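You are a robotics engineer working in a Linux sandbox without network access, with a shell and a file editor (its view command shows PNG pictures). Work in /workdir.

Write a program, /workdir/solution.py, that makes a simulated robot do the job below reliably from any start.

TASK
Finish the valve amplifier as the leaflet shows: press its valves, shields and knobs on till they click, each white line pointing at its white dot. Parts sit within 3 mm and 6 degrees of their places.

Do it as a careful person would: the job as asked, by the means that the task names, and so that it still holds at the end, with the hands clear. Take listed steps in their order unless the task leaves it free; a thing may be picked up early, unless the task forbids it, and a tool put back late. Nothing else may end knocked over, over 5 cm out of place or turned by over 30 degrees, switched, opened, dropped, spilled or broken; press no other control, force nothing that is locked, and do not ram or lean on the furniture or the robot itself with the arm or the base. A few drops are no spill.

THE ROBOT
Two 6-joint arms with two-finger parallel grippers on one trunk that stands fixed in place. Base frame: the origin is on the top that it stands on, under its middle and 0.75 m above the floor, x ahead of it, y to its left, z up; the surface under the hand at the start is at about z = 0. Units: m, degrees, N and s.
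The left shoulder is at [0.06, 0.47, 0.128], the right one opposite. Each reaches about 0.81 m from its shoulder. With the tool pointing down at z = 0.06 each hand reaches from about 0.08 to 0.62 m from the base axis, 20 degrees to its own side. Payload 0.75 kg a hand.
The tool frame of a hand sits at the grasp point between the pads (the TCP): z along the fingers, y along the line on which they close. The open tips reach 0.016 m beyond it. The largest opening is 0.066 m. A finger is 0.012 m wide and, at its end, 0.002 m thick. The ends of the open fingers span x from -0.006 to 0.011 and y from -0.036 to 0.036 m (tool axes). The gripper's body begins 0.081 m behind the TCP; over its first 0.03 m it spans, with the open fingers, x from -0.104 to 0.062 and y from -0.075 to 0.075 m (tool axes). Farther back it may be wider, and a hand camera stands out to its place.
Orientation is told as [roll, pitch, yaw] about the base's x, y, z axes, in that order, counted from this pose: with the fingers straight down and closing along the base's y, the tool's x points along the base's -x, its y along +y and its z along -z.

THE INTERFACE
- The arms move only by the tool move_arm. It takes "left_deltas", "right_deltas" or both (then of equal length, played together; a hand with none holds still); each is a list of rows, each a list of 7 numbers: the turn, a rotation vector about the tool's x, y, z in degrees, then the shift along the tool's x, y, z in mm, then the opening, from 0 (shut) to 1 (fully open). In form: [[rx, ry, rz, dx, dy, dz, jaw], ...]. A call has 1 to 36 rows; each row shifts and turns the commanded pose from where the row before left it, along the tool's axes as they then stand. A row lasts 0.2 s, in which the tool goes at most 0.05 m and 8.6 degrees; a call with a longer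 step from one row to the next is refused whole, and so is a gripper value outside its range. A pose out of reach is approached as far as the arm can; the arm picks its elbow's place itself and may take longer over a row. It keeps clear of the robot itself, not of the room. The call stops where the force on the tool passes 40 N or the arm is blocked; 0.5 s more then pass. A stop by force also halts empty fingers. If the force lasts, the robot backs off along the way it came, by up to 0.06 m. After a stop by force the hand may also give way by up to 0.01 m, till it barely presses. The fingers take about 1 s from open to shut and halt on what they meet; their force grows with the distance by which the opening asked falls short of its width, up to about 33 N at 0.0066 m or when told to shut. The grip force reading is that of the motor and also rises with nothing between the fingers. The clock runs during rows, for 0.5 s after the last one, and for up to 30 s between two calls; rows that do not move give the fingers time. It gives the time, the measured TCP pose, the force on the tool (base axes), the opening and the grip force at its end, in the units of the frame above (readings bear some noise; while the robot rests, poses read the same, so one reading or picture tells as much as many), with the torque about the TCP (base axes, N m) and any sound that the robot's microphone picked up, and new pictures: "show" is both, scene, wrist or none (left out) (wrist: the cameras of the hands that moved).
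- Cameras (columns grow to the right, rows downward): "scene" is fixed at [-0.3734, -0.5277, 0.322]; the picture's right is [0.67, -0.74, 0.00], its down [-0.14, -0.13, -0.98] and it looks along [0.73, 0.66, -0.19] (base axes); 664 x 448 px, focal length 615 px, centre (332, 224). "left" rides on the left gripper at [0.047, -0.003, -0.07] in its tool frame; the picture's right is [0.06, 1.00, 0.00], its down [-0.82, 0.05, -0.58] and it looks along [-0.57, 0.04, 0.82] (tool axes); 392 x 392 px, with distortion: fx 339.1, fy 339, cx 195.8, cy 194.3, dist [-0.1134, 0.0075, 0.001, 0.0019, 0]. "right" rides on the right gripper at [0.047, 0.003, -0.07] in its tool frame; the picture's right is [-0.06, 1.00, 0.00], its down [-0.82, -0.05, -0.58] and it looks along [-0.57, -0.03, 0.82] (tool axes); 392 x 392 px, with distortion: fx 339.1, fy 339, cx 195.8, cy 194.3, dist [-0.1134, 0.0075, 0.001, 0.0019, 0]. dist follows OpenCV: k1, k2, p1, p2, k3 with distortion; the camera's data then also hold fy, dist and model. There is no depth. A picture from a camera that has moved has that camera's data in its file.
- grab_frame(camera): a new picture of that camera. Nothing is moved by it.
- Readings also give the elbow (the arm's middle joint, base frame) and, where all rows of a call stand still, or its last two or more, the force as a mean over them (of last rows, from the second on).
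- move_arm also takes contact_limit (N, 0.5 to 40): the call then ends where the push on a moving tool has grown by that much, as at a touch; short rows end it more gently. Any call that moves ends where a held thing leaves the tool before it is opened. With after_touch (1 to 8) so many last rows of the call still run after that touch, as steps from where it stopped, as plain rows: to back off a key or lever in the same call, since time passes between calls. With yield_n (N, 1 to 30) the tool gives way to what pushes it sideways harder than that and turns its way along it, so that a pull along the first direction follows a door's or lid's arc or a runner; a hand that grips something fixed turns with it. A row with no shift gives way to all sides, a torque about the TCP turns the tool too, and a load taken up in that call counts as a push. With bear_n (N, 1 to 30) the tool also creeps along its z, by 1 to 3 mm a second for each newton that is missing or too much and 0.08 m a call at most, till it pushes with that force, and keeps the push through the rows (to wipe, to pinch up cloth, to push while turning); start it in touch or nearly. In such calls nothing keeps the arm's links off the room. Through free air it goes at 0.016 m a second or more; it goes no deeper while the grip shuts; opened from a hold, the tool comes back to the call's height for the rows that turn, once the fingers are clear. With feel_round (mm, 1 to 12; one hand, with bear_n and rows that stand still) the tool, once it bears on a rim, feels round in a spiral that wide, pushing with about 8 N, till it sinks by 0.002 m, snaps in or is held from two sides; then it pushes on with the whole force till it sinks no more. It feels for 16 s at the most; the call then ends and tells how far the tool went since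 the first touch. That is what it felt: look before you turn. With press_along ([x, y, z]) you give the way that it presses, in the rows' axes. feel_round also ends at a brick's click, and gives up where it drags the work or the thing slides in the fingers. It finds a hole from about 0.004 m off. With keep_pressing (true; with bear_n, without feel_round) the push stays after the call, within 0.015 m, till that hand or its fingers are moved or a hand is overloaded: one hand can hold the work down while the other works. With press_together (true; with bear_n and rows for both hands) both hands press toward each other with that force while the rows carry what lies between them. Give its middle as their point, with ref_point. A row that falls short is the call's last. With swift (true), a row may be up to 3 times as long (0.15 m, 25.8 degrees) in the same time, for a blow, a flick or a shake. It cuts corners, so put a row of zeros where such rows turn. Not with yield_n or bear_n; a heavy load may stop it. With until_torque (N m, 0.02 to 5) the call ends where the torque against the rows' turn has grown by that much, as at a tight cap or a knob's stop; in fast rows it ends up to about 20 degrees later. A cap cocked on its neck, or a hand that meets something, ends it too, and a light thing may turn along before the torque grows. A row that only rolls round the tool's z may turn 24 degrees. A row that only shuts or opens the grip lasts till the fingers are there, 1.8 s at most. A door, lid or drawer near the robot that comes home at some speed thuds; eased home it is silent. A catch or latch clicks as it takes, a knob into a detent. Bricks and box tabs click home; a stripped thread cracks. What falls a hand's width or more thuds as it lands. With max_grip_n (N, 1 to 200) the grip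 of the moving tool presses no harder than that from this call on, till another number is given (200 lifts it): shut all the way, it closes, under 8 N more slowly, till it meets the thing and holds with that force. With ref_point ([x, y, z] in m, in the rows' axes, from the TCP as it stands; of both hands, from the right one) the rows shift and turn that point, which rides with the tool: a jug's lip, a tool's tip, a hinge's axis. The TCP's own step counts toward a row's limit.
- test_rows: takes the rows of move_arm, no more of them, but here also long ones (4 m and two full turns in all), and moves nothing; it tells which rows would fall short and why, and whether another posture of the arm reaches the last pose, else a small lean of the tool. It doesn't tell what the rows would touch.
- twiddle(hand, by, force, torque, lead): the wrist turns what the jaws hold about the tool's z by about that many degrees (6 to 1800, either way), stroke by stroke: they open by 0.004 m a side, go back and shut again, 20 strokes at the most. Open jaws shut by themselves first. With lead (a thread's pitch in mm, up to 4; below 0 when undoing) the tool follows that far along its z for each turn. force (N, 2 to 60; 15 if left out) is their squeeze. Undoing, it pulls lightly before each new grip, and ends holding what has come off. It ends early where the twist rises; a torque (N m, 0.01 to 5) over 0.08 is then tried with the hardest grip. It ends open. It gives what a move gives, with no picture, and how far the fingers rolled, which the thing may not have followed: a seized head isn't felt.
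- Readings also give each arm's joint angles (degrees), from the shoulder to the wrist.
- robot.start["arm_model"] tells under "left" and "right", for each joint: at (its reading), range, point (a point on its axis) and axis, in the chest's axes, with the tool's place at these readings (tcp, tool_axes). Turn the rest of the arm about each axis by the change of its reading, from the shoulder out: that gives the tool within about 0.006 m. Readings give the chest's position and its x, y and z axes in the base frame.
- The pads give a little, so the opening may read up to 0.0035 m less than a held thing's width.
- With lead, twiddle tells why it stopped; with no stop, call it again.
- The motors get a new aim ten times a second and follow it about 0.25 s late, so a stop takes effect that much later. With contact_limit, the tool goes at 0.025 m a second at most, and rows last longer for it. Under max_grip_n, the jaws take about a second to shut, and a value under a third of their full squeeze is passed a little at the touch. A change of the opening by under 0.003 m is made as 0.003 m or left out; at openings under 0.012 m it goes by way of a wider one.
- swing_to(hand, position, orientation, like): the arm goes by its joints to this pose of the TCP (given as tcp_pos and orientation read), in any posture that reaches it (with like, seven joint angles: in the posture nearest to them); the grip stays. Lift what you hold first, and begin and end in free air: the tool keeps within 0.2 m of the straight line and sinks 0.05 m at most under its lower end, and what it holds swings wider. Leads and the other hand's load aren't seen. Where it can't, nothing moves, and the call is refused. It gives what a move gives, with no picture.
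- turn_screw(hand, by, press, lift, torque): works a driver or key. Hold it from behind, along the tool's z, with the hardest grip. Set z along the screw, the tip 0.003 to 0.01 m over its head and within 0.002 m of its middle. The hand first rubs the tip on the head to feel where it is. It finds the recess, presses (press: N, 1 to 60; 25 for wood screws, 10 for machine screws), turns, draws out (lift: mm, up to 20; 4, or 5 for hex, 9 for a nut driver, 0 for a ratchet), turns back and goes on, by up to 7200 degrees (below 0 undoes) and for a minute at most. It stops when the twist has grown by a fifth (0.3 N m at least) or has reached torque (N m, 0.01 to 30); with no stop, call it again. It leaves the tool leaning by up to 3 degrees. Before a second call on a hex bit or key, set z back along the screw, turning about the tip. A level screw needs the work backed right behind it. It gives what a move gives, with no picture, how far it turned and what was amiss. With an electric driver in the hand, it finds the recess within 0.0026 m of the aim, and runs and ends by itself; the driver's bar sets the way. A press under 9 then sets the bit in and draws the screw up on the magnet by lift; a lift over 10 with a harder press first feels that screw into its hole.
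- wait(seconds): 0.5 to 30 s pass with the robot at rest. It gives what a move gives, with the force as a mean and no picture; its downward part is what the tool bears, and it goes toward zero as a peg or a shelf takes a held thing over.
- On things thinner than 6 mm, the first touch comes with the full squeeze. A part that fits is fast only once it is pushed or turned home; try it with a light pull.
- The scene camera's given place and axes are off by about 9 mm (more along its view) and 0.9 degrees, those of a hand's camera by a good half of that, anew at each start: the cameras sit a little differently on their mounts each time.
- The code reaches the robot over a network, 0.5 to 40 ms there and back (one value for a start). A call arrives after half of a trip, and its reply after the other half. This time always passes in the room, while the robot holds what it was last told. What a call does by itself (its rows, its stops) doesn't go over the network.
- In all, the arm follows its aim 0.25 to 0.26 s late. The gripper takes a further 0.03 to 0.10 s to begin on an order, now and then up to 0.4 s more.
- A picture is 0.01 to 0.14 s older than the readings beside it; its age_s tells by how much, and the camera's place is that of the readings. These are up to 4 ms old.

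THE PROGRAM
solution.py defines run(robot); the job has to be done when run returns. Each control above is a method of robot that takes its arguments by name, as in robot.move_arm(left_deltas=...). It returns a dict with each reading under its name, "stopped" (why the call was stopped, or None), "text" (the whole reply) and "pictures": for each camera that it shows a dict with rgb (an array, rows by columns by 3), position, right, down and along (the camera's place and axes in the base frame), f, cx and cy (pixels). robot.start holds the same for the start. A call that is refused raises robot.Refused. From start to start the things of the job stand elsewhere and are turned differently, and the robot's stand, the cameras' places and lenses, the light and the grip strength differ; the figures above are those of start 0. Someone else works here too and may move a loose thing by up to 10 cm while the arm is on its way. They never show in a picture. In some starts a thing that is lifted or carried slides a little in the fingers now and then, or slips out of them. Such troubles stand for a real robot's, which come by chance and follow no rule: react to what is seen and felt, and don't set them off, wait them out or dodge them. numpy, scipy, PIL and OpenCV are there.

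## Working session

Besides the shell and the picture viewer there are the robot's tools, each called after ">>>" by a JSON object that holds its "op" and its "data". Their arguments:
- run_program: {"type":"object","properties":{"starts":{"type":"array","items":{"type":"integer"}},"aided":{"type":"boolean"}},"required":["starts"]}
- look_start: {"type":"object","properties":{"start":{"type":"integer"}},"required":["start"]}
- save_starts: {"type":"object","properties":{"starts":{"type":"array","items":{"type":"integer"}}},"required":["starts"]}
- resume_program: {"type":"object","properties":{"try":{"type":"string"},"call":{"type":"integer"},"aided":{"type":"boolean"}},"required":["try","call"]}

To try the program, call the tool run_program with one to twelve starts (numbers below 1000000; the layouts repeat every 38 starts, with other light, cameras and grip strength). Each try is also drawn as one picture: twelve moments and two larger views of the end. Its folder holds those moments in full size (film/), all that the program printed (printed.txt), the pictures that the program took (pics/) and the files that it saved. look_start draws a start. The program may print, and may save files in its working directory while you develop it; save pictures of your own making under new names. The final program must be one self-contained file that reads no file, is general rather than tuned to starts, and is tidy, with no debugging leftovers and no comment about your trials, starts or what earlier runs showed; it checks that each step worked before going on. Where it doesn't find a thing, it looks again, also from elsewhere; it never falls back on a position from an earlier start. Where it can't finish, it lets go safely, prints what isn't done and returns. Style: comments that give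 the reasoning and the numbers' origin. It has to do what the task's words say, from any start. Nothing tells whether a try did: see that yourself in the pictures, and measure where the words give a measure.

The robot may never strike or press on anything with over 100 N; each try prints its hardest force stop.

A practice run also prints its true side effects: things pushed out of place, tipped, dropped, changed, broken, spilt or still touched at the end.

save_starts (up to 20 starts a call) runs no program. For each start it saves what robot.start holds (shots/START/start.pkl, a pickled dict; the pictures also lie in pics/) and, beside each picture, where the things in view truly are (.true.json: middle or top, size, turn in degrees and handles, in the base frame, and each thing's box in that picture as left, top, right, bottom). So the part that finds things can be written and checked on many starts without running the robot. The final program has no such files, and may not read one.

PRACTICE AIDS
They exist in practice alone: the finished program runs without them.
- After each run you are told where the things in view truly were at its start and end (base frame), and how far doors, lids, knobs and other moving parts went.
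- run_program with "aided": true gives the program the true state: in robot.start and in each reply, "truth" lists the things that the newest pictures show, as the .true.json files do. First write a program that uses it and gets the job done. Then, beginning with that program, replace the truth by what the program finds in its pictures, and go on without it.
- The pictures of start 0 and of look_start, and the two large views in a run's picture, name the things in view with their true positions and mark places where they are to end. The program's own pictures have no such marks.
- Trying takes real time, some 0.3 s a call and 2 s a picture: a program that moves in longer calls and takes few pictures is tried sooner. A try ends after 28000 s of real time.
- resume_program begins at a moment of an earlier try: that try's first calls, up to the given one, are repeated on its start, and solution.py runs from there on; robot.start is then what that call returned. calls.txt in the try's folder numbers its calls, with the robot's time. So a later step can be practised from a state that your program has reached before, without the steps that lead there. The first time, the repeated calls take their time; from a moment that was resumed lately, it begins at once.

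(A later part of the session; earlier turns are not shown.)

>>> {"op": "run_program", "data": {"starts": [2,8,3,4,6,9,11,15,16,18,20,21], "aided": true}}

```text
start 2: the program ran to its end; ended at 2623 s after 1285 calls; force stops 0; side effects: none; picture: runs/036_start2/film.png
truly, at the start (base frame, m): valve amplifier middle [0.313, 0.022, 0.051], turned -180.0 degrees; short valve middle [0.242, 0.382, 0.015], turned 179.0 degrees; short valve middle [0.255, 0.185, 0.02], turned -49.0 degrees; tall valve middle [0.471, 0.342, 0.015], turned 5.0 degrees; tall valve middle [0.366, 0.129, 0.015], turned 90.0 degrees; valve shield middle [0.345, -0.128, 0.046], turned -90.0 degrees; valve shield middle [0.323, -0.192, 0.027], turned 87.0 degrees; pointer knob middle [0.198, -0.164, 0.011], turned -89.0 degrees; pointer knob middle [0.283, -0.146, 0.017], turned 170.0 degrees; pointer knob middle [0.262, -0.198, 0.017], turned 89.0 degrees; knob board middle [0.295, -0.162, 0.004], turned -90.0 degrees; valve board middle [0.295, 0.265, 0.012], turned -90.0 degrees; amplifier leaflet middle [0.578, 0.03, 0.133], turned -84.0 degrees; red plug middle [0.262, -0.291, 0.007], turned 90.0 degrees; red patch lead middle [0.392, -0.312, 0.003]; green patch lead middle [0.392, -0.394, 0.003]
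truly, at the end (base frame, m): valve amplifier middle [0.313, 0.022, 0.051], turned -180.0 degrees; short valve middle [0.388, 0.024, 0.086], turned -180.0 degrees; short valve middle [0.338, 0.024, 0.086], turned 180.0 degrees; tall valve middle [0.287, 0.023, 0.099], turned -180.0 degrees; tall valve middle [0.238, 0.023, 0.099], turned -180.0 degrees; valve shield middle [0.338, 0.024, 0.088], turned 90.0 degrees; valve shield middle [0.388, 0.024, 0.088], turned -76.0 degrees; pointer knob middle [0.251, 0.081, 0.061], turned 180.0 degrees; pointer knob middle [0.375, 0.082, 0.061], turned -180.0 degrees; pointer knob middle [0.313, 0.082, 0.061], turned -180.0 degrees; synthesizer tune knob middle [0.358, -0.496, 0.064], turned to 135.0 degrees (shut 0.0, open 270.0); synthesizer speed knob middle [0.358, -0.552, 0.064], turned to 135.0 degrees (shut 0.0, open 270.0); synthesizer decay knob middle [0.358, -0.608, 0.064], turned to 135.0 degrees (shut 0.0, open 270.0); patch synthesizer middle [0.302, -0.58, 0.029], turned -90.0 degrees; orange t-shirt middle [0.384, 0.519, 0.034], its own corners (two of the hem, then the upper outer ends) [[0.464, 0.523, 0.001], [0.393, 0.511, 0.001], [0.331, 0.614, 0.001], [0.438, 0.458, 0.001]], the middle of its top edge [0.304, 0.531, 0.01], 17% lying open; green plug middle [0.262, -0.416, 0.007], turned 90.0 degrees
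truly, parts that move: synthesizer tune knob turns from 0 (shut) to 270 (open) degrees: 135 at the start, 135 to 135 on the way, 135 at the end; synthesizer speed knob turns from 0 (shut) to 270 (open) degrees: 135 at the start, 135 to 135 on the way, 135 at the end; synthesizer decay knob turns from 0 (shut) to 270 (open) degrees: 135 at the start, 135 to 135 on the way, 135 at the end; synthesizer level knob turns from 0 (shut) to 270 (open) degrees: 135 at the start, 135 to 135 on the way, 135 at the end
END fitted 9 cpu 343 MB 361

start 8: the program ran to its end; ended at 2496 s after 1231 calls; force stops 0; side effects: none; picture: runs/036_start8/film.png
truly, at the start (base frame, m): valve amplifier middle [0.305, 0.15, 0.051], turned -90.0 degrees; short valve middle [0.204, 0.403, 0.015], turned 172.0 degrees; short valve middle [0.285, 0.286, 0.038], turned 165.0 degrees; tall valve middle [0.329, 0.531, 0.015], turned -92.0 degrees; tall valve middle [0.379, 0.29, 0.015], turned -65.0 degrees; valve shield middle [0.388, -0.051, 0.024], turned 60.0 degrees; valve shield middle [0.343, -0.109, 0.046], turned -93.0 degrees; pointer knob middle [0.242, -0.03, 0.017], turned -93.0 degrees; pointer knob middle [0.293, 0.015, 0.011], turned -12.0 degrees; pointer knob middle [0.247, -0.075, 0.017], turned 5.0 degrees; synthesizer speed knob middle [0.358, -0.452, 0.064], turned to 135.0 degrees (shut 0.0, open 270.0); synthesizer decay knob middle [0.358, -0.508, 0.064], turned to 135.0 degrees (shut 0.0, open 270.0); synthesizer tune knob middle [0.358, -0.396, 0.064], turned to 135.0 degrees (shut 0.0, open 270.0); synthesizer level knob middle [0.358, -0.564, 0.064], turned to 135.0 degrees (shut 0.0, open 270.0); patch synthesizer middle [0.302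, -0.48, 0.029], turned -90.0 degrees; green patch lead middle [0.391, -0.295, 0.003]
truly, at the end (base frame, m): valve amplifier middle [0.305, 0.15, 0.051], turned -90.0 degrees; tall valve middle [0.303, 0.124, 0.099], turned -90.0 degrees; tall valve middle [0.303, 0.075, 0.099], turned -88.0 degrees; valve shield middle [0.303, 0.225, 0.088], turned 105.0 degrees; valve shield middle [0.303, 0.175, 0.088], turned -153.0 degrees; pointer knob middle [0.245, 0.15, 0.061], turned -90.0 degrees; pointer knob middle [0.245, 0.088, 0.061], turned -90.0 degrees; pointer knob middle [0.245, 0.212, 0.061], turned -90.0 degrees; synthesizer speed knob middle [0.358, -0.452, 0.064], turned to 135.0 degrees (shut 0.0, open 270.0); synthesizer decay knob middle [0.358, -0.508, 0.064], turned to 135.0 degrees (shut 0.0, open 270.0); synthesizer tune knob middle [0.358, -0.396, 0.064], turned to 135.0 degrees (shut 0.0, open 270.0); synthesizer level knob middle [0.358, -0.564, 0.064], turned to 135.0 degrees (shut 0.0, open 270.0); patch synthesizer middle [0.302, -0.48, 0.029], turned -90.0 degrees; valve board middle [0.295, 0.365, 0.012], turned -90.0 degrees; orange t-shirt middle [0.387, 0.616, 0.029], its own corners (two of the hem, then the upper outer ends) [[0.464, 0.623, 0.001], [0.394, 0.611, 0.001], [0.331, 0.714, 0.001], [0.439, 0.557, 0.001]], the middle of its top edge [0.303, 0.63, 0.009], 18% lying open; green plug middle [0.262, -0.316, 0.007], turned 90.0 degrees
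truly, parts that move: synthesizer speed knob turns from 0 (shut) to 270 (open) degrees: 135 at the start, 135 to 135 on the way, 135 at the end; synthesizer decay knob turns from 0 (shut) to 270 (open) degrees: 135 at the start, 135 to 135 on the way, 135 at the end; synthesizer tune knob turns from 0 (shut) to 270 (open) degrees: 135 at the start, 135 to 135 on the way, 135 at the end; synthesizer level knob turns from 0 (shut) to 270 (open) degrees: 135 at the start, 135 to 135 on the way, 135 at the end
END fitted 9 cpu 311 MB 387

start 3: the program ran to its end; ended at 1665 s after 859 calls; force stops 0; side effects: none; picture: runs/036_start3/film.png
truly, at the start (base frame, m): valve amplifier middle [0.345, 0.069, 0.051], turned -87.0 degrees; short valve middle [0.26, 0.296, 0.045], turned -90.0 degrees; short valve middle [0.26, 0.234, 0.045], turned -90.0 degrees; tall valve middle [0.354, 0.359, 0.015], turned 82.0 degrees; tall valve middle [0.33, 0.234, 0.058], turned -90.0 degrees; valve shield middle [0.348, -0.112, 0.046], turned -81.0 degrees; valve shield middle [0.321, -0.174, 0.027], turned -58.0 degrees; pointer knob middle [0.244, -0.123, 0.017], turned -81.0 degrees; pointer knob middle [0.286, -0.069, 0.011], turned -7.0 degrees; pointer knob middle [0.24, -0.202, 0.017], turned -161.0 degrees; valve board middle [0.295, 0.265, 0.012], turned -90.0 degrees; knob board middle [0.304, -0.153, 0.004], turned -81.0 degrees; amplifier leaflet middle [0.584, -0.002, 0.133], turned -97.0 degrees; orange t-shirt middle [0.385, 0.519, 0.034], its own corners (two of the hem, then the upper outer ends) [[0.464, 0.523, 0.001], [0.394, 0.511, 0.001], [0.331, 0.614, 0.001], [0.438, 0.457, 0.001]], the middle of its top edge [0.304, 0.531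, 0.01], 17% lying open; red plug middle [0.262, -0.291, 0.007], turned 90.0 degrees; red plug middle [0.262, -0.333, 0.007], turned 90.0 degrees
truly, at the end (base frame, m): valve amplifier middle [0.345, 0.069, 0.051], turned -87.0 degrees; tall valve middle [0.347, -0.006, 0.099], turned -87.0 degrees; tall valve middle [0.345, 0.043, 0.099], turned -86.0 degrees; valve shield middle [0.342, 0.094, 0.088], turned -123.0 degrees; valve shield middle [0.339, 0.144, 0.088], turned -31.0 degrees; pointer knob middle [0.285, 0.065, 0.061], turned -88.0 degrees; pointer knob middle [0.289, 0.004, 0.061], turned -87.0 degrees; pointer knob middle [0.282, 0.127, 0.061], turned -86.0 degrees; synthesizer tune knob middle [0.358, -0.496, 0.064], turned to 135.0 degrees (shut 0.0, open 270.0); synthesizer speed knob middle [0.358, -0.552, 0.064], turned to 135.0 degrees (shut 0.0, open 270.0); synthesizer decay knob middle [0.358, -0.608, 0.064], turned to 135.0 degrees (shut 0.0, open 270.0); patch synthesizer middle [0.302, -0.58, 0.029], turned -90.0 degrees; orange t-shirt middle [0.383, 0.518, 0.032], its own corners (two of the hem, then the upper outer ends) [[0.464, 0.523, 0.002], [0.394, 0.511, 0.001], [0.331, 0.614, 0.001], [0.438, 0.457, 0.001]], the middle of its top edge [0.303, 0.53, 0.009], 18% lying open; green plug middle [0.262, -0.416, 0.007], turned 90.0 degrees; green plug middle [0.262, -0.374, 0.007], turned 90.0 degrees; synthesizer level knob middle [0.358, -0.664, 0.064], turned to 135.0 degrees (shut 0.0, open 270.0)
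truly, parts that move: synthesizer tune knob turns from 0 (shut) to 270 (open) degrees: 135 at the start, 135 to 135 on the way, 135 at the end; synthesizer speed knob turns from 0 (shut) to 270 (open) degrees: 135 at the start, 135 to 135 on the way, 135 at the end; synthesizer decay knob turns from 0 (shut) to 270 (open) degrees: 135 at the start, 135 to 135 on the way, 135 at the end; window handle turns from 0 (shut) to 90 (open) degrees: 0 at the start, 0 to 0 on the way, 0 at the end; synthesizer level knob turns from 0 (shut) to 270 (open) degrees: 135 at the start, 135 to 135 on the way, 135 at the end
END fitted 9 cpu 179 MB 389

start 4: the program ran to its end; ended at 1440 s after 757 calls; force stops 0; side effects: none; picture: runs/036_start4/film.png
truly, at the start (base frame, m): valve amplifier middle [0.306, 0.058, 0.051], turned -19.0 degrees; short valve middle [0.26, 0.296, 0.045], turned -90.0 degrees; short valve middle [0.26, 0.234, 0.045], turned -90.0 degrees; tall valve middle [0.33, 0.296, 0.058], turned -90.0 degrees; tall valve middle [0.33, 0.234, 0.058], turned -90.0 degrees; valve shield middle [0.361, -0.161, 0.046], turned -94.0 degrees; valve shield middle [0.356, -0.229, 0.046], turned -94.0 degrees; pointer knob middle [0.237, -0.163, 0.017], turned 163.0 degrees; pointer knob middle [0.297, -0.191, 0.017], turned -94.0 degrees; pointer knob middle [0.205, -0.204, 0.011], turned 89.0 degrees; knob board middle [0.309, -0.192, 0.004], turned -94.0 degrees; valve board middle [0.295, 0.265, 0.012], turned -90.0 degrees; amplifier leaflet middle [0.595, 0.032, 0.133], turned -85.0 degrees; red plug middle [0.262, -0.291, 0.007], turned 90.0 degrees; red patch lead middle [0.392, -0.312, 0.003]; red plug middle [0.262, -0.333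, 0.007], turned 90.0 degrees
truly, at the end (base frame, m): valve amplifier middle [0.306, 0.058, 0.051], turned -19.0 degrees; short valve middle [0.282, 0.065, 0.086], turned -19.0 degrees; short valve middle [0.234, 0.081, 0.086], turned -19.0 degrees; tall valve middle [0.33, 0.048, 0.099], turned -19.0 degrees; tall valve middle [0.376, 0.032, 0.099], turned -19.0 degrees; valve shield middle [0.282, 0.065, 0.088], turned -113.0 degrees; valve shield middle [0.234, 0.081, 0.088], turned -124.0 degrees; pointer knob middle [0.286, 0.002, 0.061], turned -19.0 degrees; pointer knob middle [0.228, 0.022, 0.061], turned -20.0 degrees; pointer knob middle [0.345, -0.019, 0.061], turned -20.0 degrees; synthesizer tune knob middle [0.358, -0.496, 0.064], turned to 135.0 degrees (shut 0.0, open 270.0); synthesizer speed knob middle [0.358, -0.552, 0.064], turned to 135.0 degrees (shut 0.0, open 270.0); synthesizer decay knob middle [0.358, -0.608, 0.064], turned to 135.0 degrees (shut 0.0, open 270.0); patch synthesizer middle [0.302, -0.58, 0.029], turned -90.0 degrees; green plug middle [0.262, -0.416, 0.007], turned 90.0 degrees; green plug middle [0.262, -0.374, 0.007], turned 90.0 degrees
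truly, parts that move: synthesizer tune knob turns from 0 (shut) to 270 (open) degrees: 135 at the start, 135 to 135 on the way, 135 at the end; synthesizer speed knob turns from 0 (shut) to 270 (open) degrees: 135 at the start, 135 to 135 on the way, 135 at the end; synthesizer decay knob turns from 0 (shut) to 270 (open) degrees: 135 at the start, 135 to 135 on the way, 135 at the end
END fitted 9 cpu 139 MB 386

start 6: the program ran to its end; ended at 1930 s after 965 calls; force stops 0; side effects: none; picture: runs/036_start6/film.png
truly, at the start (base frame, m): valve amplifier middle [0.279, 0.046, 0.051], turned 5.0 degrees; short valve middle [0.268, 0.345, 0.015], turned 75.0 degrees; short valve middle [0.26, 0.234, 0.045], turned -90.0 degrees; tall valve middle [0.319, 0.376, 0.015], turned -173.0 degrees; tall valve middle [0.443, 0.262, 0.015], turned -179.0 degrees; valve shield middle [0.355, -0.142, 0.027], turned 135.0 degrees; valve shield middle [0.314, -0.27, 0.018], turned -93.0 degrees; pointer knob middle [0.256, -0.106, 0.017], turned 92.0 degrees; pointer knob middle [0.28, -0.151, 0.017], turned 38.0 degrees; pointer knob middle [0.24, -0.202, 0.017], turned -90.0 degrees; knob board middle [0.295, -0.162, 0.004], turned -90.0 degrees; amplifier leaflet middle [0.553, 0.028, 0.133], turned -90.0 degrees; valve board middle [0.295, 0.265, 0.012], turned -90.0 degrees; red plug middle [0.262, -0.291, 0.007], turned 90.0 degrees; red patch lead middle [0.392, -0.312, 0.003]; red plug middle [0.262, -0.333, 0.007], turned 90.0 degrees
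truly, at the end (base frame, m): valve amplifier middle [0.279, 0.046, 0.051], turned 5.0 degrees; short valve middle [0.254, 0.042, 0.086], turned 5.0 degrees; short valve middle [0.204, 0.038, 0.086], turned 5.0 degrees; tall valve middle [0.354, 0.051, 0.099], turned 6.0 degrees; tall valve middle [0.305, 0.047, 0.099], turned 5.0 degrees; valve shield middle [0.204, 0.038, 0.088], turned -38.0 degrees; valve shield middle [0.254, 0.042, 0.088], turned 9.0 degrees; pointer knob middle [0.346, -0.008, 0.061], turned 6.0 degrees; pointer knob middle [0.222, -0.019, 0.061], turned 5.0 degrees; pointer knob middle [0.284, -0.013, 0.061], turned 5.0 degrees; synthesizer tune knob middle [0.358, -0.496, 0.064], turned to 135.0 degrees (shut 0.0, open 270.0); synthesizer speed knob middle [0.358, -0.552, 0.064], turned to 135.0 degrees (shut 0.0, open 270.0); synthesizer decay knob middle [0.358, -0.608, 0.064], turned to 135.0 degrees (shut 0.0, open 270.0); patch synthesizer middle [0.302, -0.58, 0.029], turned -90.0 degrees; orange t-shirt middle [0.384, 0.518, 0.032], its own corners (two of the hem, then the upper outer ends) [[0.464, 0.523, 0.001], [0.393, 0.511, 0.001], [0.331, 0.614, 0.001], [0.438, 0.458, 0.001]], the middle of its top edge [0.304, 0.531, 0.009], 17% lying open; green plug middle [0.262, -0.416, 0.007], turned 90.0 degrees
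truly, parts that move: synthesizer tune knob turns from 0 (shut) to 270 (open) degrees: 135 at the start, 135 to 135 on the way, 135 at the end; synthesizer speed knob turns from 0 (shut) to 270 (open) degrees: 135 at the start, 135 to 135 on the way, 135 at the end; synthesizer decay knob turns from 0 (shut) to 270 (open) degrees: 135 at the start, 135 to 135 on the way, 135 at the end
END fitted 9 cpu 217 MB 401

start 9: the program ran to its end; ended at 1717 s after 872 calls; force stops 0; side effects: none; picture: runs/036_start9/film.png
truly, at the start (base frame, m): valve amplifier middle [0.321, 0.062, 0.051], turned 86.0 degrees; short valve middle [0.143, 0.353, 0.015], turned -15.0 degrees; short valve middle [0.26, 0.234, 0.045], turned -90.0 degrees; tall valve middle [0.397, 0.289, 0.015], turned -8.0 degrees; tall valve middle [0.33, 0.234, 0.058], turned -90.0 degrees; valve shield middle [0.352, -0.119, 0.046], turned -79.0 degrees; valve shield middle [0.371, -0.248, 0.018], turned -106.0 degrees; pointer knob middle [0.23, -0.161, 0.017], turned 154.0 degrees; pointer knob middle [0.309, -0.131, 0.017], turned 7.0 degrees; pointer knob middle [0.208, -0.236, 0.009], turned 21.0 degrees; valve board middle [0.295, 0.265, 0.012], turned -90.0 degrees; knob board middle [0.31, -0.162, 0.004], turned -79.0 degrees; amplifier leaflet middle [0.571, -0.039, 0.133], turned -88.0 degrees; red plug middle [0.262, -0.291, 0.007], turned 90.0 degrees; red patch lead middle [0.392, -0.312, 0.003]; red plug middle [0.262, -0.333, 0.007], turned 90.0 degrees
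truly, at the end (base frame, m): valve amplifier middle [0.321, 0.062, 0.051], turned 86.0 degrees; short valve middle [0.322, 0.036, 0.086], turned 86.0 degrees; short valve middle [0.318, -0.013, 0.086], turned 86.0 degrees; tall valve middle [0.329, 0.136, 0.099], turned 88.0 degrees; tall valve middle [0.325, 0.087, 0.099], turned 87.0 degrees; valve shield middle [0.322, 0.036, 0.088], turned 7.0 degrees; valve shield middle [0.318, -0.013, 0.088], turned -133.0 degrees; pointer knob middle [0.381, 0.057, 0.061], turned 87.0 degrees; pointer knob middle [0.377, -0.005, 0.061], turned 86.0 degrees; pointer knob middle [0.386, 0.119, 0.061], turned 87.0 degrees; synthesizer tune knob middle [0.358, -0.496, 0.064], turned to 135.0 degrees (shut 0.0, open 270.0); synthesizer speed knob middle [0.358, -0.552, 0.064], turned to 135.0 degrees (shut 0.0, open 270.0); synthesizer decay knob middle [0.358, -0.608, 0.064], turned to 135.0 degrees (shut 0.0, open 270.0); patch synthesizer middle [0.302, -0.58, 0.029], turned -90.0 degrees; orange t-shirt middle [0.384, 0.519, 0.034], its own corners (two of the hem, then the upper outer ends) [[0.464, 0.523, 0.001], [0.393, 0.511, 0.001], [0.331, 0.614, 0.001], [0.438, 0.458, 0.001]], the middle of its top edge [0.304, 0.531, 0.01], 17% lying open; green plug middle [0.262, -0.416, 0.007], turned 90.0 degrees
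truly, parts that move: synthesizer speed knob turns from 0 (shut) to 270 (open) degrees: 135 at the start, 135 to 135 on the way, 135 at the end; synthesizer decay knob turns from 0 (shut) to 270 (open) degrees: 135 at the start, 135 to 135 on the way, 135 at the end; synthesizer level knob turns from 0 (shut) to 270 (open) degrees: 135 at the start, 135 to 135 on the way, 135 at the end; synthesizer tune knob turns from 0 (shut) to 270 (open) degrees: 135 at the start, 135 to 135 on the way, 135 at the end
END fitted 9 cpu 164 MB 397

start 11: the program ran to its end; ended at 1778 s after 872 calls; force stops 0; side effects: none; picture: runs/036_start11/film.png
truly, at the start (base frame, m): valve amplifier middle [0.276, 0.06, 0.051], turned 13.0 degrees; short valve middle [0.244, 0.377, 0.015], turned 13.0 degrees; short valve middle [0.269, 0.241, 0.045], turned -87.0 degrees; tall valve middle [0.335, 0.306, 0.058], turned -87.0 degrees; tall valve middle [0.338, 0.244, 0.058], turned -87.0 degrees; valve shield middle [0.407, -0.143, 0.019], turned 154.0 degrees; valve shield middle [0.263, -0.2, 0.027], turned 140.0 degrees; pointer knob middle [0.209, -0.155, 0.017], turned 56.0 degrees; pointer knob middle [0.265, -0.095, 0.017], turned -164.0 degrees; pointer knob middle [0.207, -0.202, 0.017], turned -165.0 degrees; valve board middle [0.302, 0.273, 0.012], turned -87.0 degrees; amplifier leaflet middle [0.55, -0.015, 0.133], turned -97.0 degrees; knob board middle [0.26, -0.149, 0.004], turned -101.0 degrees; red plug middle [0.262, -0.291, 0.007], turned 90.0 degrees; red patch lead middle [0.392, -0.312, 0.003]; orange t-shirt middle [0.384, 0.519, 0.034], its own corners (two of the hem, then the upper outer ends) [[0.464, 0.523, 0.001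], [0.393, 0.511, 0.001], [0.331, 0.614, 0.001], [0.438, 0.458, 0.001]], the middle of its top edge [0.304, 0.531, 0.01], 17% lying open
truly, at the end (base frame, m): valve amplifier middle [0.276, 0.06, 0.051], turned 13.0 degrees; short valve middle [0.252, 0.052, 0.086], turned 13.0 degrees; short valve middle [0.203, 0.041, 0.086], turned 14.0 degrees; tall valve middle [0.302, 0.064, 0.099], turned 14.0 degrees; tall valve middle [0.349, 0.075, 0.099], turned 15.0 degrees; valve shield middle [0.252, 0.052, 0.088], turned 121.0 degrees; valve shield middle [0.203, 0.041, 0.088], turned -76.0 degrees; pointer knob middle [0.289, 0.001, 0.061], turned 13.0 degrees; pointer knob middle [0.35, 0.015, 0.061], turned 13.0 degrees; pointer knob middle [0.229, -0.013, 0.061], turned 13.0 degrees; synthesizer tune knob middle [0.358, -0.496, 0.064], turned to 135.0 degrees (shut 0.0, open 270.0); synthesizer speed knob middle [0.358, -0.552, 0.064], turned to 135.0 degrees (shut 0.0, open 270.0); synthesizer decay knob middle [0.358, -0.608, 0.064], turned to 135.0 degrees (shut 0.0, open 270.0); patch synthesizer middle [0.302, -0.58, 0.029], turned -90.0 degrees; orange t-shirt middle [0.384, 0.519, 0.034], its own corners (two of the hem, then the upper outer ends) [[0.464, 0.523, 0.001], [0.393, 0.511, 0.001], [0.331, 0.614, 0.001], [0.438, 0.458, 0.001]], the middle of its top edge [0.304, 0.531, 0.01], 17% lying open; green plug middle [0.262, -0.416, 0.007], turned 90.0 degrees
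truly, parts that move: synthesizer tune knob turns from 0 (shut) to 270 (open) degrees: 135 at the start, 135 to 135 on the way, 135 at the end; synthesizer speed knob turns from 0 (shut) to 270 (open) degrees: 135 at the start, 135 to 135 on the way, 135 at the end; synthesizer decay knob turns from 0 (shut) to 270 (open) degrees: 135 at the start, 135 to 135 on the way, 135 at the end
Setback: a short valve is not where it was.
END fitted 9 cpu 229 MB 395

start 15: the program ran to its end; ended at 1964 s after 993 calls; force stops 0; side effects: none; picture: runs/036_start15/film.png
truly, at the start (base frame, m): valve amplifier middle [0.317, 0.046, 0.051], turned 98.0 degrees; short valve middle [0.155, 0.328, 0.015], turned 81.0 degrees; short valve middle [0.17, 0.257, 0.015], turned 176.0 degrees; tall valve middle [0.33, 0.289, 0.058], turned -94.0 degrees; tall valve middle [0.325, 0.228, 0.058], turned -94.0 degrees; valve shield middle [0.354, -0.125, 0.046], turned -86.0 degrees; valve shield middle [0.371, -0.234, 0.024], turned -165.0 degrees; pointer knob middle [0.294, -0.168, 0.017], turned 57.0 degrees; pointer knob middle [0.309, -0.105, 0.017], turned -179.0 degrees; pointer knob middle [0.235, -0.191, 0.017], turned -79.0 degrees; valve board middle [0.292, 0.261, 0.012], turned -94.0 degrees; knob board middle [0.306, -0.163, 0.004], turned -86.0 degrees; red plug middle [0.262, -0.291, 0.007], turned 90.0 degrees; red patch lead middle [0.391, -0.312, 0.003]; amplifier leaflet middle [0.578, 0.061, 0.133], turned -93.0 degrees; orange t-shirt middle [0.385, 0.519, 0.034], its own corners (two of the hem, then the upper outer ends) [[0.464, 0.523, 0.001], [0.394, 0.511, 0.001], [0.331, 0.614, 0.001], [0.438, 0.457, 0.001]], the middle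 of its top edge [0.304, 0.531, 0.01], 17% lying open
truly, at the end (base frame, m): valve amplifier middle [0.317, 0.046, 0.051], turned 98.0 degrees; short valve middle [0.329, -0.028, 0.086], turned 99.0 degrees; short valve middle [0.323, 0.021, 0.086], turned 99.0 degrees; tall valve middle [0.309, 0.12, 0.099], turned 99.0 degrees; tall valve middle [0.316, 0.072, 0.099], turned 99.0 degrees; valve shield middle [0.323, 0.021, 0.088], turned 10.0 degrees; valve shield middle [0.329, -0.028, 0.088], turned 44.0 degrees; pointer knob middle [0.385, -0.008, 0.061], turned 97.0 degrees; pointer knob middle [0.377, 0.054, 0.061], turned 98.0 degrees; pointer knob middle [0.368, 0.115, 0.061], turned 98.0 degrees; synthesizer tune knob middle [0.358, -0.496, 0.064], turned to 135.0 degrees (shut 0.0, open 270.0); synthesizer speed knob middle [0.358, -0.552, 0.064], turned to 135.0 degrees (shut 0.0, open 270.0); synthesizer decay knob middle [0.358, -0.608, 0.064], turned to 135.0 degrees (shut 0.0, open 270.0); orange t-shirt middle [0.385, 0.519, 0.034], its own corners (two of the hem, then the upper outer ends) [[0.464, 0.523, 0.001], [0.394, 0.511, 0.001], [0.331, 0.614, 0.001], [0.438, 0.457, 0.001]], the middle of its top edge [0.304, 0.531, 0.01], 17% lying open; patch synthesizer middle [0.302, -0.58, 0.029], turned -90.0 degrees; green plug middle [0.262, -0.416, 0.007], turned 90.0 degrees
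truly, parts that move: synthesizer tune knob turns from 0 (shut) to 270 (open) degrees: 135 at the start, 135 to 135 on the way, 135 at the end; synthesizer speed knob turns from 0 (shut) to 270 (open) degrees: 135 at the start, 135 to 135 on the way, 135 at the end; synthesizer decay knob turns from 0 (shut) to 270 (open) degrees: 135 at the start, 135 to 135 on the way, 135 at the end
Setback: a shield has been moved.
END fitted 9 cpu 206 MB 386

start 16: the program ran to its end; ended at 2879 s after 1460 calls; force stops 0; side effects: none; picture: runs/036_start16/film.png
truly, at the start (base frame, m): valve amplifier middle [0.271, 0.098, 0.051], turned 177.0 degrees; short valve middle [0.248, 0.403, 0.015], turned 87.0 degrees; short valve middle [0.181, 0.343, 0.015], turned -106.0 degrees; tall valve middle [0.33, 0.346, 0.058], turned -90.0 degrees; tall valve middle [0.489, 0.308, 0.015], turned 5.0 degrees; valve shield middle [0.386, -0.028, 0.019], turned 77.0 degrees; valve shield middle [0.324, -0.199, 0.018], turned -111.0 degrees; pointer knob middle [0.221, -0.091, 0.013], turned 165.0 degrees; pointer knob middle [0.312, -0.12, 0.017], turned 29.0 degrees; pointer knob middle [0.245, -0.13, 0.017], turned -75.0 degrees; valve board middle [0.295, 0.315, 0.012], turned -90.0 degrees; knob board middle [0.31, -0.106, 0.004], turned -98.0 degrees; amplifier leaflet middle [0.573, 0.037, 0.133], turned -92.0 degrees; red plug middle [0.262, -0.241, 0.007], turned 90.0 degrees; red patch lead middle [0.391, -0.262, 0.003]; red plug middle [0.262, -0.283, 0.007], turned 90.0 degrees
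truly, at the end (base frame, m): valve amplifier middle [0.271, 0.098, 0.051], turned 177.0 degrees; tall valve middle [0.245, 0.101, 0.099], turned 178.0 degrees; tall valve middle [0.196, 0.103, 0.099], turned 176.0 degrees; valve shield middle [0.346, 0.096, 0.088], turned 102.0 degrees; valve shield middle [0.296, 0.098, 0.088], turned -34.0 degrees; pointer knob middle [0.212, 0.161, 0.061], turned 177.0 degrees; pointer knob middle [0.274, 0.158, 0.061], turned 177.0 degrees; pointer knob middle [0.336, 0.154, 0.061], turned 177.0 degrees; synthesizer tune knob middle [0.358, -0.446, 0.064], turned to 135.0 degrees (shut 0.0, open 270.0); synthesizer speed knob middle [0.358, -0.502, 0.064], turned to 135.0 degrees (shut 0.0, open 270.0); synthesizer decay knob middle [0.358, -0.558, 0.064], turned to 135.0 degrees (shut 0.0, open 270.0); patch synthesizer middle [0.302, -0.53, 0.029], turned -90.0 degrees; synthesizer level knob middle [0.358, -0.614, 0.064], turned to 135.0 degrees (shut 0.0, open 270.0); orange t-shirt middle [0.384, 0.567, 0.031], its own corners (two of the hem, then the upper outer ends) [[0.464, 0.573, 0.001], [0.394, 0.561, 0.001], [0.331, 0.664, 0.001], [0.438, 0.507, 0.001]], the middle of its top edge [0.304, 0.58, 0.009], 17% lying open; green plug middle [0.262, -0.366, 0.007], turned 90.0 degrees; valve board middle [0.295, 0.315, 0.012], turned -90.0 degrees
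truly, parts that move: synthesizer tune knob turns from 0 (shut) to 270 (open) degrees: 135 at the start, 135 to 135 on the way, 135 at the end; synthesizer speed knob turns from 0 (shut) to 270 (open) degrees: 135 at the start, 135 to 135 on the way, 135 at the end; synthesizer decay knob turns from 0 (shut) to 270 (open) degrees: 135 at the start, 135 to 135 on the way, 135 at the end; synthesizer level knob turns from 0 (shut) to 270 (open) degrees: 135 at the start, 135 to 135 on the way, 135 at the end
Setback: a knob is not where it was.
END fitted 9 cpu 340 MB 348

start 18: the program ran to its end; ended at 6135 s after 2514 calls; force stops 0; side effects: none; picture: runs/036_start18/film.png
truly, at the start (base frame, m): valve amplifier middle [0.355, 0.032, 0.051], turned -89.0 degrees; short valve middle [0.239, 0.384, 0.015], turned 9.0 degrees; short valve middle [0.198, 0.152, 0.015], turned 80.0 degrees; tall valve middle [0.366, 0.373, 0.015], turned 177.0 degrees; tall valve middle [0.307, 0.173, 0.042], turned -64.0 degrees; valve shield middle [0.34, -0.143, 0.046], turned -97.0 degrees; valve shield middle [0.348, -0.212, 0.026], turned -166.0 degrees; pointer knob middle [0.237, -0.124, 0.017], turned -97.0 degrees; pointer knob middle [0.284, -0.13, 0.017], turned 86.0 degrees; pointer knob middle [0.207, -0.225, 0.017], turned -24.0 degrees; valve board middle [0.295, 0.265, 0.012], turned -90.0 degrees; knob board middle [0.287, -0.171, 0.004], turned -97.0 degrees; amplifier leaflet middle [0.584, 0.083, 0.133], turned -85.0 degrees; red plug middle [0.262, -0.291, 0.007], turned 90.0 degrees; red patch lead middle [0.392, -0.312, 0.003]; red plug middle [0.262, -0.333, 0.007], turned 90.0 degrees
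truly, at the end (base frame, m): valve amplifier middle [0.355, 0.032, 0.051], turned -89.0 degrees; short valve middle [0.127, 0.36, 0.015], turned 164.0 degrees; short valve middle [0.351, 0.106, 0.086], turned -89.0 degrees; tall valve middle [0.366, 0.373, 0.015], turned 177.0 degrees; tall valve middle [0.306, 0.174, 0.042], turned -62.0 degrees; valve shield middle [0.34, -0.143, 0.046], turned -97.0 degrees; valve shield middle [0.348, -0.212, 0.026], turned -166.0 degrees; pointer knob middle [0.237, -0.124, 0.017], turned -97.0 degrees; pointer knob middle [0.284, -0.13, 0.017], turned 86.0 degrees; pointer knob middle [0.207, -0.225, 0.017], turned -24.0 degrees; synthesizer tune knob middle [0.358, -0.496, 0.064], turned to 135.0 degrees (shut 0.0, open 270.0); synthesizer speed knob middle [0.358, -0.552, 0.064], turned to 135.0 degrees (shut 0.0, open 270.0); synthesizer decay knob middle [0.358, -0.608, 0.064], turned to 135.0 degrees (shut 0.0, open 270.0); patch synthesizer middle [0.302, -0.58, 0.029], turned -90.0 degrees; green plug middle [0.262, -0.416, 0.007], turned 90.0 degrees; orange t-shirt middle [0.384, 0.519, 0.034], its own corners (two of the hem, then the upper outer ends) [[0.464, 0.523, 0.001], [0.393, 0.511, 0.001], [0.331, 0.614, 0.001], [0.438, 0.458, 0.001]], the middle of its top edge [0.304, 0.531, 0.01], 17% lying open
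truly, parts that move: synthesizer tune knob turns from 0 (shut) to 270 (open) degrees: 135 at the start, 135 to 135 on the way, 135 at the end; synthesizer decay knob turns from 0 (shut) to 270 (open) degrees: 135 at the start, 135 to 135 on the way, 135 at the end; synthesizer level knob turns from 0 (shut) to 270 (open) degrees: 135 at the start, 135 to 135 on the way, 135 at the end; synthesizer speed knob turns from 0 (shut) to 270 (open) degrees: 135 at the start, 135 to 135 on the way, 135 at the end
Setback: a short valve is not where it was.
Setback: a short valve is not where it was.
Setback: a short valve is not where it was.
Setback: no short valve is to be seen.
Setback: no short valve is to be seen.
Setback: no short valve is to be seen.
Setback: a short valve is not where it was.
Setback: no short valve is to be seen.
Not done: the short valve in place 2, counted from the GAIN side.
Not done: the tall valve in place 3, counted from the GAIN side.
Not done: the tall valve in place 4, counted from the GAIN side.
Not done: the shield in place 2, counted from the GAIN side.
Not done: the shield in place 1, counted from the GAIN side.
Not done: the knob in place 1, counted from the GAIN side.
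Not done: the knob in place 2, counted from the GAIN side.
Not done: the knob in place 3, counted from the GAIN side.
END fitted 1 cpu 1088 MB 337

start 20: the program ran to its end; ended at 2067 s after 1001 calls; force stops 0; side effects: none; picture: runs/036_start20/film.png
truly, at the start (base frame, m): valve amplifier middle [0.311, 0.041, 0.051], turned -89.0 degrees; short valve middle [0.26, 0.296, 0.045], turned -90.0 degrees; short valve middle [0.277, 0.182, 0.033], turned -141.0 degrees; tall valve middle [0.33, 0.296, 0.058], turned -90.0 degrees; tall valve middle [0.451, 0.208, 0.015], turned 170.0 degrees; valve shield middle [0.378, -0.122, 0.026], turned 107.0 degrees; valve shield middle [0.339, -0.236, 0.019], turned -94.0 degrees; pointer knob middle [0.248, -0.113, 0.017], turned -91.0 degrees; pointer knob middle [0.291, -0.153, 0.017], turned -91.0 degrees; pointer knob middle [0.238, -0.169, 0.017], turned 146.0 degrees; valve board middle [0.295, 0.265, 0.012], turned -90.0 degrees; knob board middle [0.303, -0.153, 0.004], turned -91.0 degrees; amplifier leaflet middle [0.564, 0.072, 0.133], turned -92.0 degrees; red plug middle [0.262, -0.291, 0.007], turned 90.0 degrees; red patch lead middle [0.392, -0.312, 0.003]; red plug middle [0.262, -0.333, 0.007], turned 90.0 degrees
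truly, at the end (base frame, m): valve amplifier middle [0.311, 0.041, 0.051], turned -89.0 degrees; short valve middle [0.307, 0.116, 0.086], turned -89.0 degrees; short valve middle [0.308, 0.066, 0.086], turned -89.0 degrees; tall valve middle [0.309, 0.015, 0.099], turned -89.0 degrees; tall valve middle [0.31, -0.034, 0.099], turned -89.0 degrees; valve shield middle [0.307, 0.116, 0.088], turned 0.0 degrees; valve shield middle [0.308, 0.066, 0.088], turned -80.0 degrees; pointer knob middle [0.251, 0.04, 0.061], turned -89.0 degrees; pointer knob middle [0.25, 0.102, 0.061], turned -86.0 degrees; pointer knob middle [0.252, -0.022, 0.061], turned -89.0 degrees; synthesizer tune knob middle [0.358, -0.496, 0.064], turned to 135.0 degrees (shut 0.0, open 270.0); synthesizer speed knob middle [0.358, -0.552, 0.064], turned to 135.0 degrees (shut 0.0, open 270.0); synthesizer decay knob middle [0.358, -0.608, 0.064], turned to 135.0 degrees (shut 0.0, open 270.0); patch synthesizer middle [0.302, -0.58, 0.029], turned -90.0 degrees; orange t-shirt middle [0.384, 0.519, 0.034], its own corners (two of the hem, then the upper outer ends) [[0.464, 0.523, 0.001], [0.393, 0.511, 0.001], [0.331, 0.614, 0.001], [0.438, 0.458, 0.001]], the middle of its top edge [0.304, 0.531, 0.01], 17% lying open; green plug middle [0.262, -0.416, 0.007], turned 90.0 degrees
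truly, parts that move: synthesizer tune knob turns from 0 (shut) to 270 (open) degrees: 135 at the start, 135 to 135 on the way, 135 at the end; synthesizer speed knob turns from 0 (shut) to 270 (open) degrees: 135 at the start, 135 to 135 on the way, 135 at the end; synthesizer decay knob turns from 0 (shut) to 270 (open) degrees: 135 at the start, 135 to 135 on the way, 135 at the end
END fitted 9 cpu 233 MB 406

start 21: the program ran to its end; ended at 2254 s after 1115 calls; force stops 0; side effects: none; picture: runs/036_start21/film.png
truly, at the start (base frame, m): valve amplifier middle [0.305, 0.05, 0.051], turned -90.0 degrees; short valve middle [0.24, 0.414, 0.015], turned -79.0 degrees; short valve middle [0.26, 0.234, 0.045], turned -90.0 degrees; tall valve middle [0.341, 0.378, 0.015], turned 0.0 degrees; tall valve middle [0.341, 0.18, 0.049], turned -7.0 degrees; valve shield middle [0.353, -0.08, 0.018], turned 88.0 degrees; valve shield middle [0.279, -0.201, 0.026], turned 135.0 degrees; pointer knob middle [0.216, -0.088, 0.017], turned 89.0 degrees; pointer knob middle [0.269, -0.152, 0.017], turned -99.0 degrees; pointer knob middle [0.22, -0.186, 0.017], turned -99.0 degrees; knob board middle [0.281, -0.154, 0.004], turned -99.0 degrees; amplifier leaflet middle [0.538, 0.114, 0.133], turned -82.0 degrees; valve board middle [0.295, 0.265, 0.012], turned -90.0 degrees; red plug middle [0.262, -0.291, 0.007], turned 90.0 degrees; red patch lead middle [0.391, -0.312, 0.003]; red plug middle [0.262, -0.333, 0.007], turned 90.0 degrees
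truly, at the end (base frame, m): valve amplifier middle [0.305, 0.05, 0.051], turned -90.0 degrees; short valve middle [0.303, 0.075, 0.086], turned -89.0 degrees; short valve middle [0.303, 0.125, 0.086], turned -89.0 degrees; tall valve middle [0.303, -0.025, 0.099], turned -88.0 degrees; tall valve middle [0.303, 0.024, 0.099], turned -89.0 degrees; valve shield middle [0.303, 0.125, 0.088], turned -136.0 degrees; valve shield middle [0.303, 0.075, 0.088], turned -48.0 degrees; pointer knob middle [0.245, 0.112, 0.061], turned -90.0 degrees; pointer knob middle [0.245, -0.012, 0.061], turned -90.0 degrees; pointer knob middle [0.245, 0.05, 0.061], turned -90.0 degrees; synthesizer tune knob middle [0.358, -0.496, 0.064], turned to 135.0 degrees (shut 0.0, open 270.0); synthesizer speed knob middle [0.358, -0.552, 0.064], turned to 135.0 degrees (shut 0.0, open 270.0); synthesizer decay knob middle [0.358, -0.608, 0.064], turned to 135.0 degrees (shut 0.0, open 270.0); patch synthesizer middle [0.302, -0.58, 0.029], turned -90.0 degrees; orange t-shirt middle [0.384, 0.518, 0.032], its own corners (two of the hem, then the upper outer ends) [[0.464, 0.523, 0.001], [0.394, 0.511, 0.001], [0.331, 0.614, 0.001], [0.438, 0.457, 0.001]], the middle of its top edge [0.304, 0.53, 0.009], 17% lying open; green plug middle [0.262, -0.416, 0.007], turned 90.0 degrees
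truly, parts that move: synthesizer tune knob turns from 0 (shut) to 270 (open) degrees: 135 at the start, 135 to 135 on the way, 135 at the end; synthesizer speed knob turns from 0 (shut) to 270 (open) degrees: 135 at the start, 135 to 135 on the way, 135 at the end; synthesizer decay knob turns from 0 (shut) to 270 (open) degrees: 135 at the start, 135 to 135 on the way, 135 at the end
Setback: a tall valve has tipped in the fingers.
END fitted 9 cpu 339 MB 398
```

```bash
cd /workdir && python3 an.py 36 2 8 3 4 6 9 11 15 16 20 21; cut -c1-260 runs/036_start18/log.txt | head -40
```

```text
== start 2 moves 20 slid 0
 938 131 plan tall valve left c29.9 r0.6 h44 b13 p-72 roll226 g1.4 > UP [260. 298.  58.] cpu 149
1143 151   MOVED valve board [-2.  2.  0.] 0.0
1221 164 plan tall valve left c20.5 r3.0 h4 b10 p-88 roll205 g3.6 > LIE [424. 241.  15.] cpu 217
1866 225 plan knob right c29.3 r4.8 h12 b9 p1 roll-0 g6.1 > UP [ 184. -232.    9.] cpu 277
1960 235 plan knob left c18.8 r2.6 h11 b12 p-46 roll247 g4.0 > UP [143. 316.   9.] cpu 289
2623 313 END 0 sync [0.33 0.73 1.  ] [2.27 0.8  1.  ]
== start 3 moves 12 slid 0
1665 198 END 0 sync [0.39 0.74 1.  ] [1.54 0.8  1.  ]
== start 4 moves 11 slid 2
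1440 181 END 0 sync [0.49 0.72 1.  ] [1.95 0.8  1.  ]
== start 6 moves 13 slid 2
1930 233 END 0 sync [0.25 0.73 1.  ] [1.2 0.8 1. ]
== start 8 moves 18 slid 1
 680  96 plan short valve left c20.9 r4.1 h5 b8 p92 roll271 g5.1 > LIE [159. 196.  15.] cpu 107
2122 247 plan knob left c18.6 r3.8 h10 b11 p99 roll277 g4.9 > LIE [174. 327.  12.] cpu 278
2228 257 plan knob left c16.1 r4.3 h9 b9 p-85 roll270 g4.8 > LIE [229. 459.  12.] cpu 291
2496 289 END 0 sync [0.21 0.74 1.  ] [1.13 0.8  1.  ]
== start 9 moves 12 slid 0
1717 206 END 0 sync [0.15 0.76 1.  ] [0.91 0.8  1.  ]
== start 11 moves 11 slid 0
 497  75    pre-0.32
 497  75 SETBACK a short valve is not where it was
1778 234 END 0 sync [0.25 0.71 1.  ] [1.13 0.8  1.  ]
== start 15 moves 14 slid 0
1263 152 plan shield right c3.7 r4.8 h57 b2 p41 roll278 g5.9 > GOAL [327. -28.  88.] cpu 148
1277 153   MOVED knob board [-6.  7.  0.] 3.0
1298 157    pre-0.33
1298 157 SETBACK a shield has been moved
1964 235 END 0 sync [0.3  0.73 1.  ] [1.74 0.8  1.  ]
== start 16 moves 17 slid 4
2108 254 examine knob [443. 286.  16.] n 4 q-0.13 f20  e50.7,-76.3,7.3 t61/0 y-77.0 GONE
2108 254 SETBACK a knob is not where it was
2257 287 search
2751 373 searched []
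2879 394 END 0 sync [0.19 0.71 1.  ] [0.96 0.8  1.  ]
== start 20 moves 13 slid 2
1838 210 knob miss 3.2 3.3/1.00 3.8/0.81 2.9/0.98 e-0.1,-0.1,0.0 t0/0 y-3.0
2067 238 END 0 sync [0.36 0.74 1.  ] [1.94 0.8  1.  ]
== start 21 moves 16 slid 1
 496  70 plan short valve left c24.7 r2.1 h42 b13 p-92 roll271 g2.9 > LIE [146. -96.  15.] cpu 84
 630  84 plan short valve right c13.3 r1.4 h46 b4 p-50 roll272 g3.3 > UP [256. 236.  45.] cpu 114
 847 109 plan tall valve left c3.6 r5.2 h43 b4 p-23 roll268 g5.3 > UP [325. 300.  58.] cpu 149
 908 112    [hover e-0.3,-0.3,-0.1 t0/1] 8:10.5 3:10.0
 908 112 SETBACK a tall valve has tipped in the fingers
1034 127   MOVED valve board [1. 3. 0.] 0.0
1396 172 plan shield right c22.4 r0.5 h64 b13 p-86 roll298 g2.2 > LIE [ 449. -160.   18.] cpu 249
1627 191 plan shield right c26.7 r0.2 h64 b13 p-88 roll268 g1.8 > LIE [ 434. -135.   18.] cpu 295
2254 260 END 0 sync [0.24 0.71 1.  ] [1.54 0.8  1.  ]
 188  19 cal [0.36 0.03 0.  ] cpu 9
 378  55 examine tall valve [369. 375.  15.] n 4 q0.19 f526  e0.6,0.6,-0.2 t90/91 
 430  63 examine tall valve [310. 176.  43.] n 8 q0.12 f558  e0.9,1.1,1.0 t47/48 
 453  67 examine short valve [243. 386.  15.] n 4 q0.20 f639  e1.0,0.1,0.1 t90/92 
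 453  67 survey [1, 1, 1] tal90:0.19 tal47:0.12 sho92:0.16 sho90:0.20 shi91:0.29 shi0:0.26 kno1:0.31 kno2:0.27 kno3:0.24  cpu 63
 496  71 examine short valve [243. 386.  15.] n 4 q0.20 f698  e1.0,0.4,-0.0 t89/92 
 512  75 board [-0.12 -0.36] e [0.44 0.81]
 512  75 plan short valve left c10.1 r4.6 h41 b6 p-90 roll90 g6.0 > LIE [142. 263.  15.] cpu 86
 553  77    pre0.13 [closed w25.9 e0.9,0.3,-0.0 t89/92]
 580  79    [hover e1.2,0.3,0.8 t90/93] [down w25.9 e0.6,0.8,0.4 t90/92]
 581  80   put e0.2,1.0,-0.3 t90/92 
 586  81 amp [0.22 0.04]
 604  85 examine short valve [142. 263.  15.] n 4 q0.25 f806  e-0.1,1.1,0.4 t91/92 
 621  89 board [0.29 0.12] e [0.73 0.93]
 621  89 plan short valve left c6.2 r4.7 h35 b7 p45 roll272 g5.0 > UP [264. 299.  45.] cpu 101
 658  91    pre0.23 [closed w28.2 e-0.1,0.2,0.4 t91/92]
 701  93    [hover e1.1,0.3,-0.1 t0/1] 8:10.2 3:8.8 8:11.6 8:8.8 2:6.1 [down w28.2 e2.9,0.6,-0.4 t2/18]
 702  94   put e133.8,-63.0,30.0 t0/92 
 706  95 amp [0.1  0.06]
 742 101 examine short valve [269. 292.  -6.] n 6 q0.23 f49  e68.1,137.7,-21.0 t168/92 GONE
 742 101 SETBACK a short valve is not where it was
 750 102 amp [0.26 0.03]
 944 138 examine tall valve [311. 176.  43.] n 4 q0.13 f247  e0.9,1.1,0.9 t48/48 
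 944 138 search
1214 184 examine short valve [379. 467.  75.] n 4 q-0.12 f117  e249.4,105.2,59.7 t52/91 GONE
1465 226 searched []
1465 226 survey [1, 1, 1] sho92:0.17 tal48:0.13 tal91:0.14 shi0:0.33 shi90:0.22 kno4:0.30 kno2:0.28 kno2:0.24 sho20:0.22  cpu 259
1486 230 examine short valve [284. -52.  55.] n 4 q-0.13 f59 l0.03 e83.9,-206.2,40.1 t0/92 GONE
1486 230 SETBACK a short valve is not where it was
1492 231 amp [0.23 0.04]
1638 263 search
1756 279 examine short valve [410. 464.  45.] n 4 q-0.11 f44 l0.12 e280.4,102.3,30.0 t8/91 GONE
1954 315 searched []
1954 315 survey [1, 1, 1] tal91:0.14 sho91:0.20 tal48:0.13 shi91:0.30 shi0:0.23 kno1:0.23 kno2:0.30 kno2:0.23 sho58:0.19  cpu 352
1978 319 examine short valve [286. 101.  40.] n 4 q-0.21 f142  e85.1,-52.8,25.1 t141/92 GONE
1978 319 SETBACK a short valve is not where it was
1982 320 amp [0.4  0.01]
2165 356 examine tall valve [311. 176.  42.] n 4 q0.14 f251  e0.9,1.1,0.5 t47/48 
2165 356 search
2418 402 examine short valve [404. 465.  58.] n 4 q-0.10 f28  e274.7,103.2,42.8 t156/91 GONE
```

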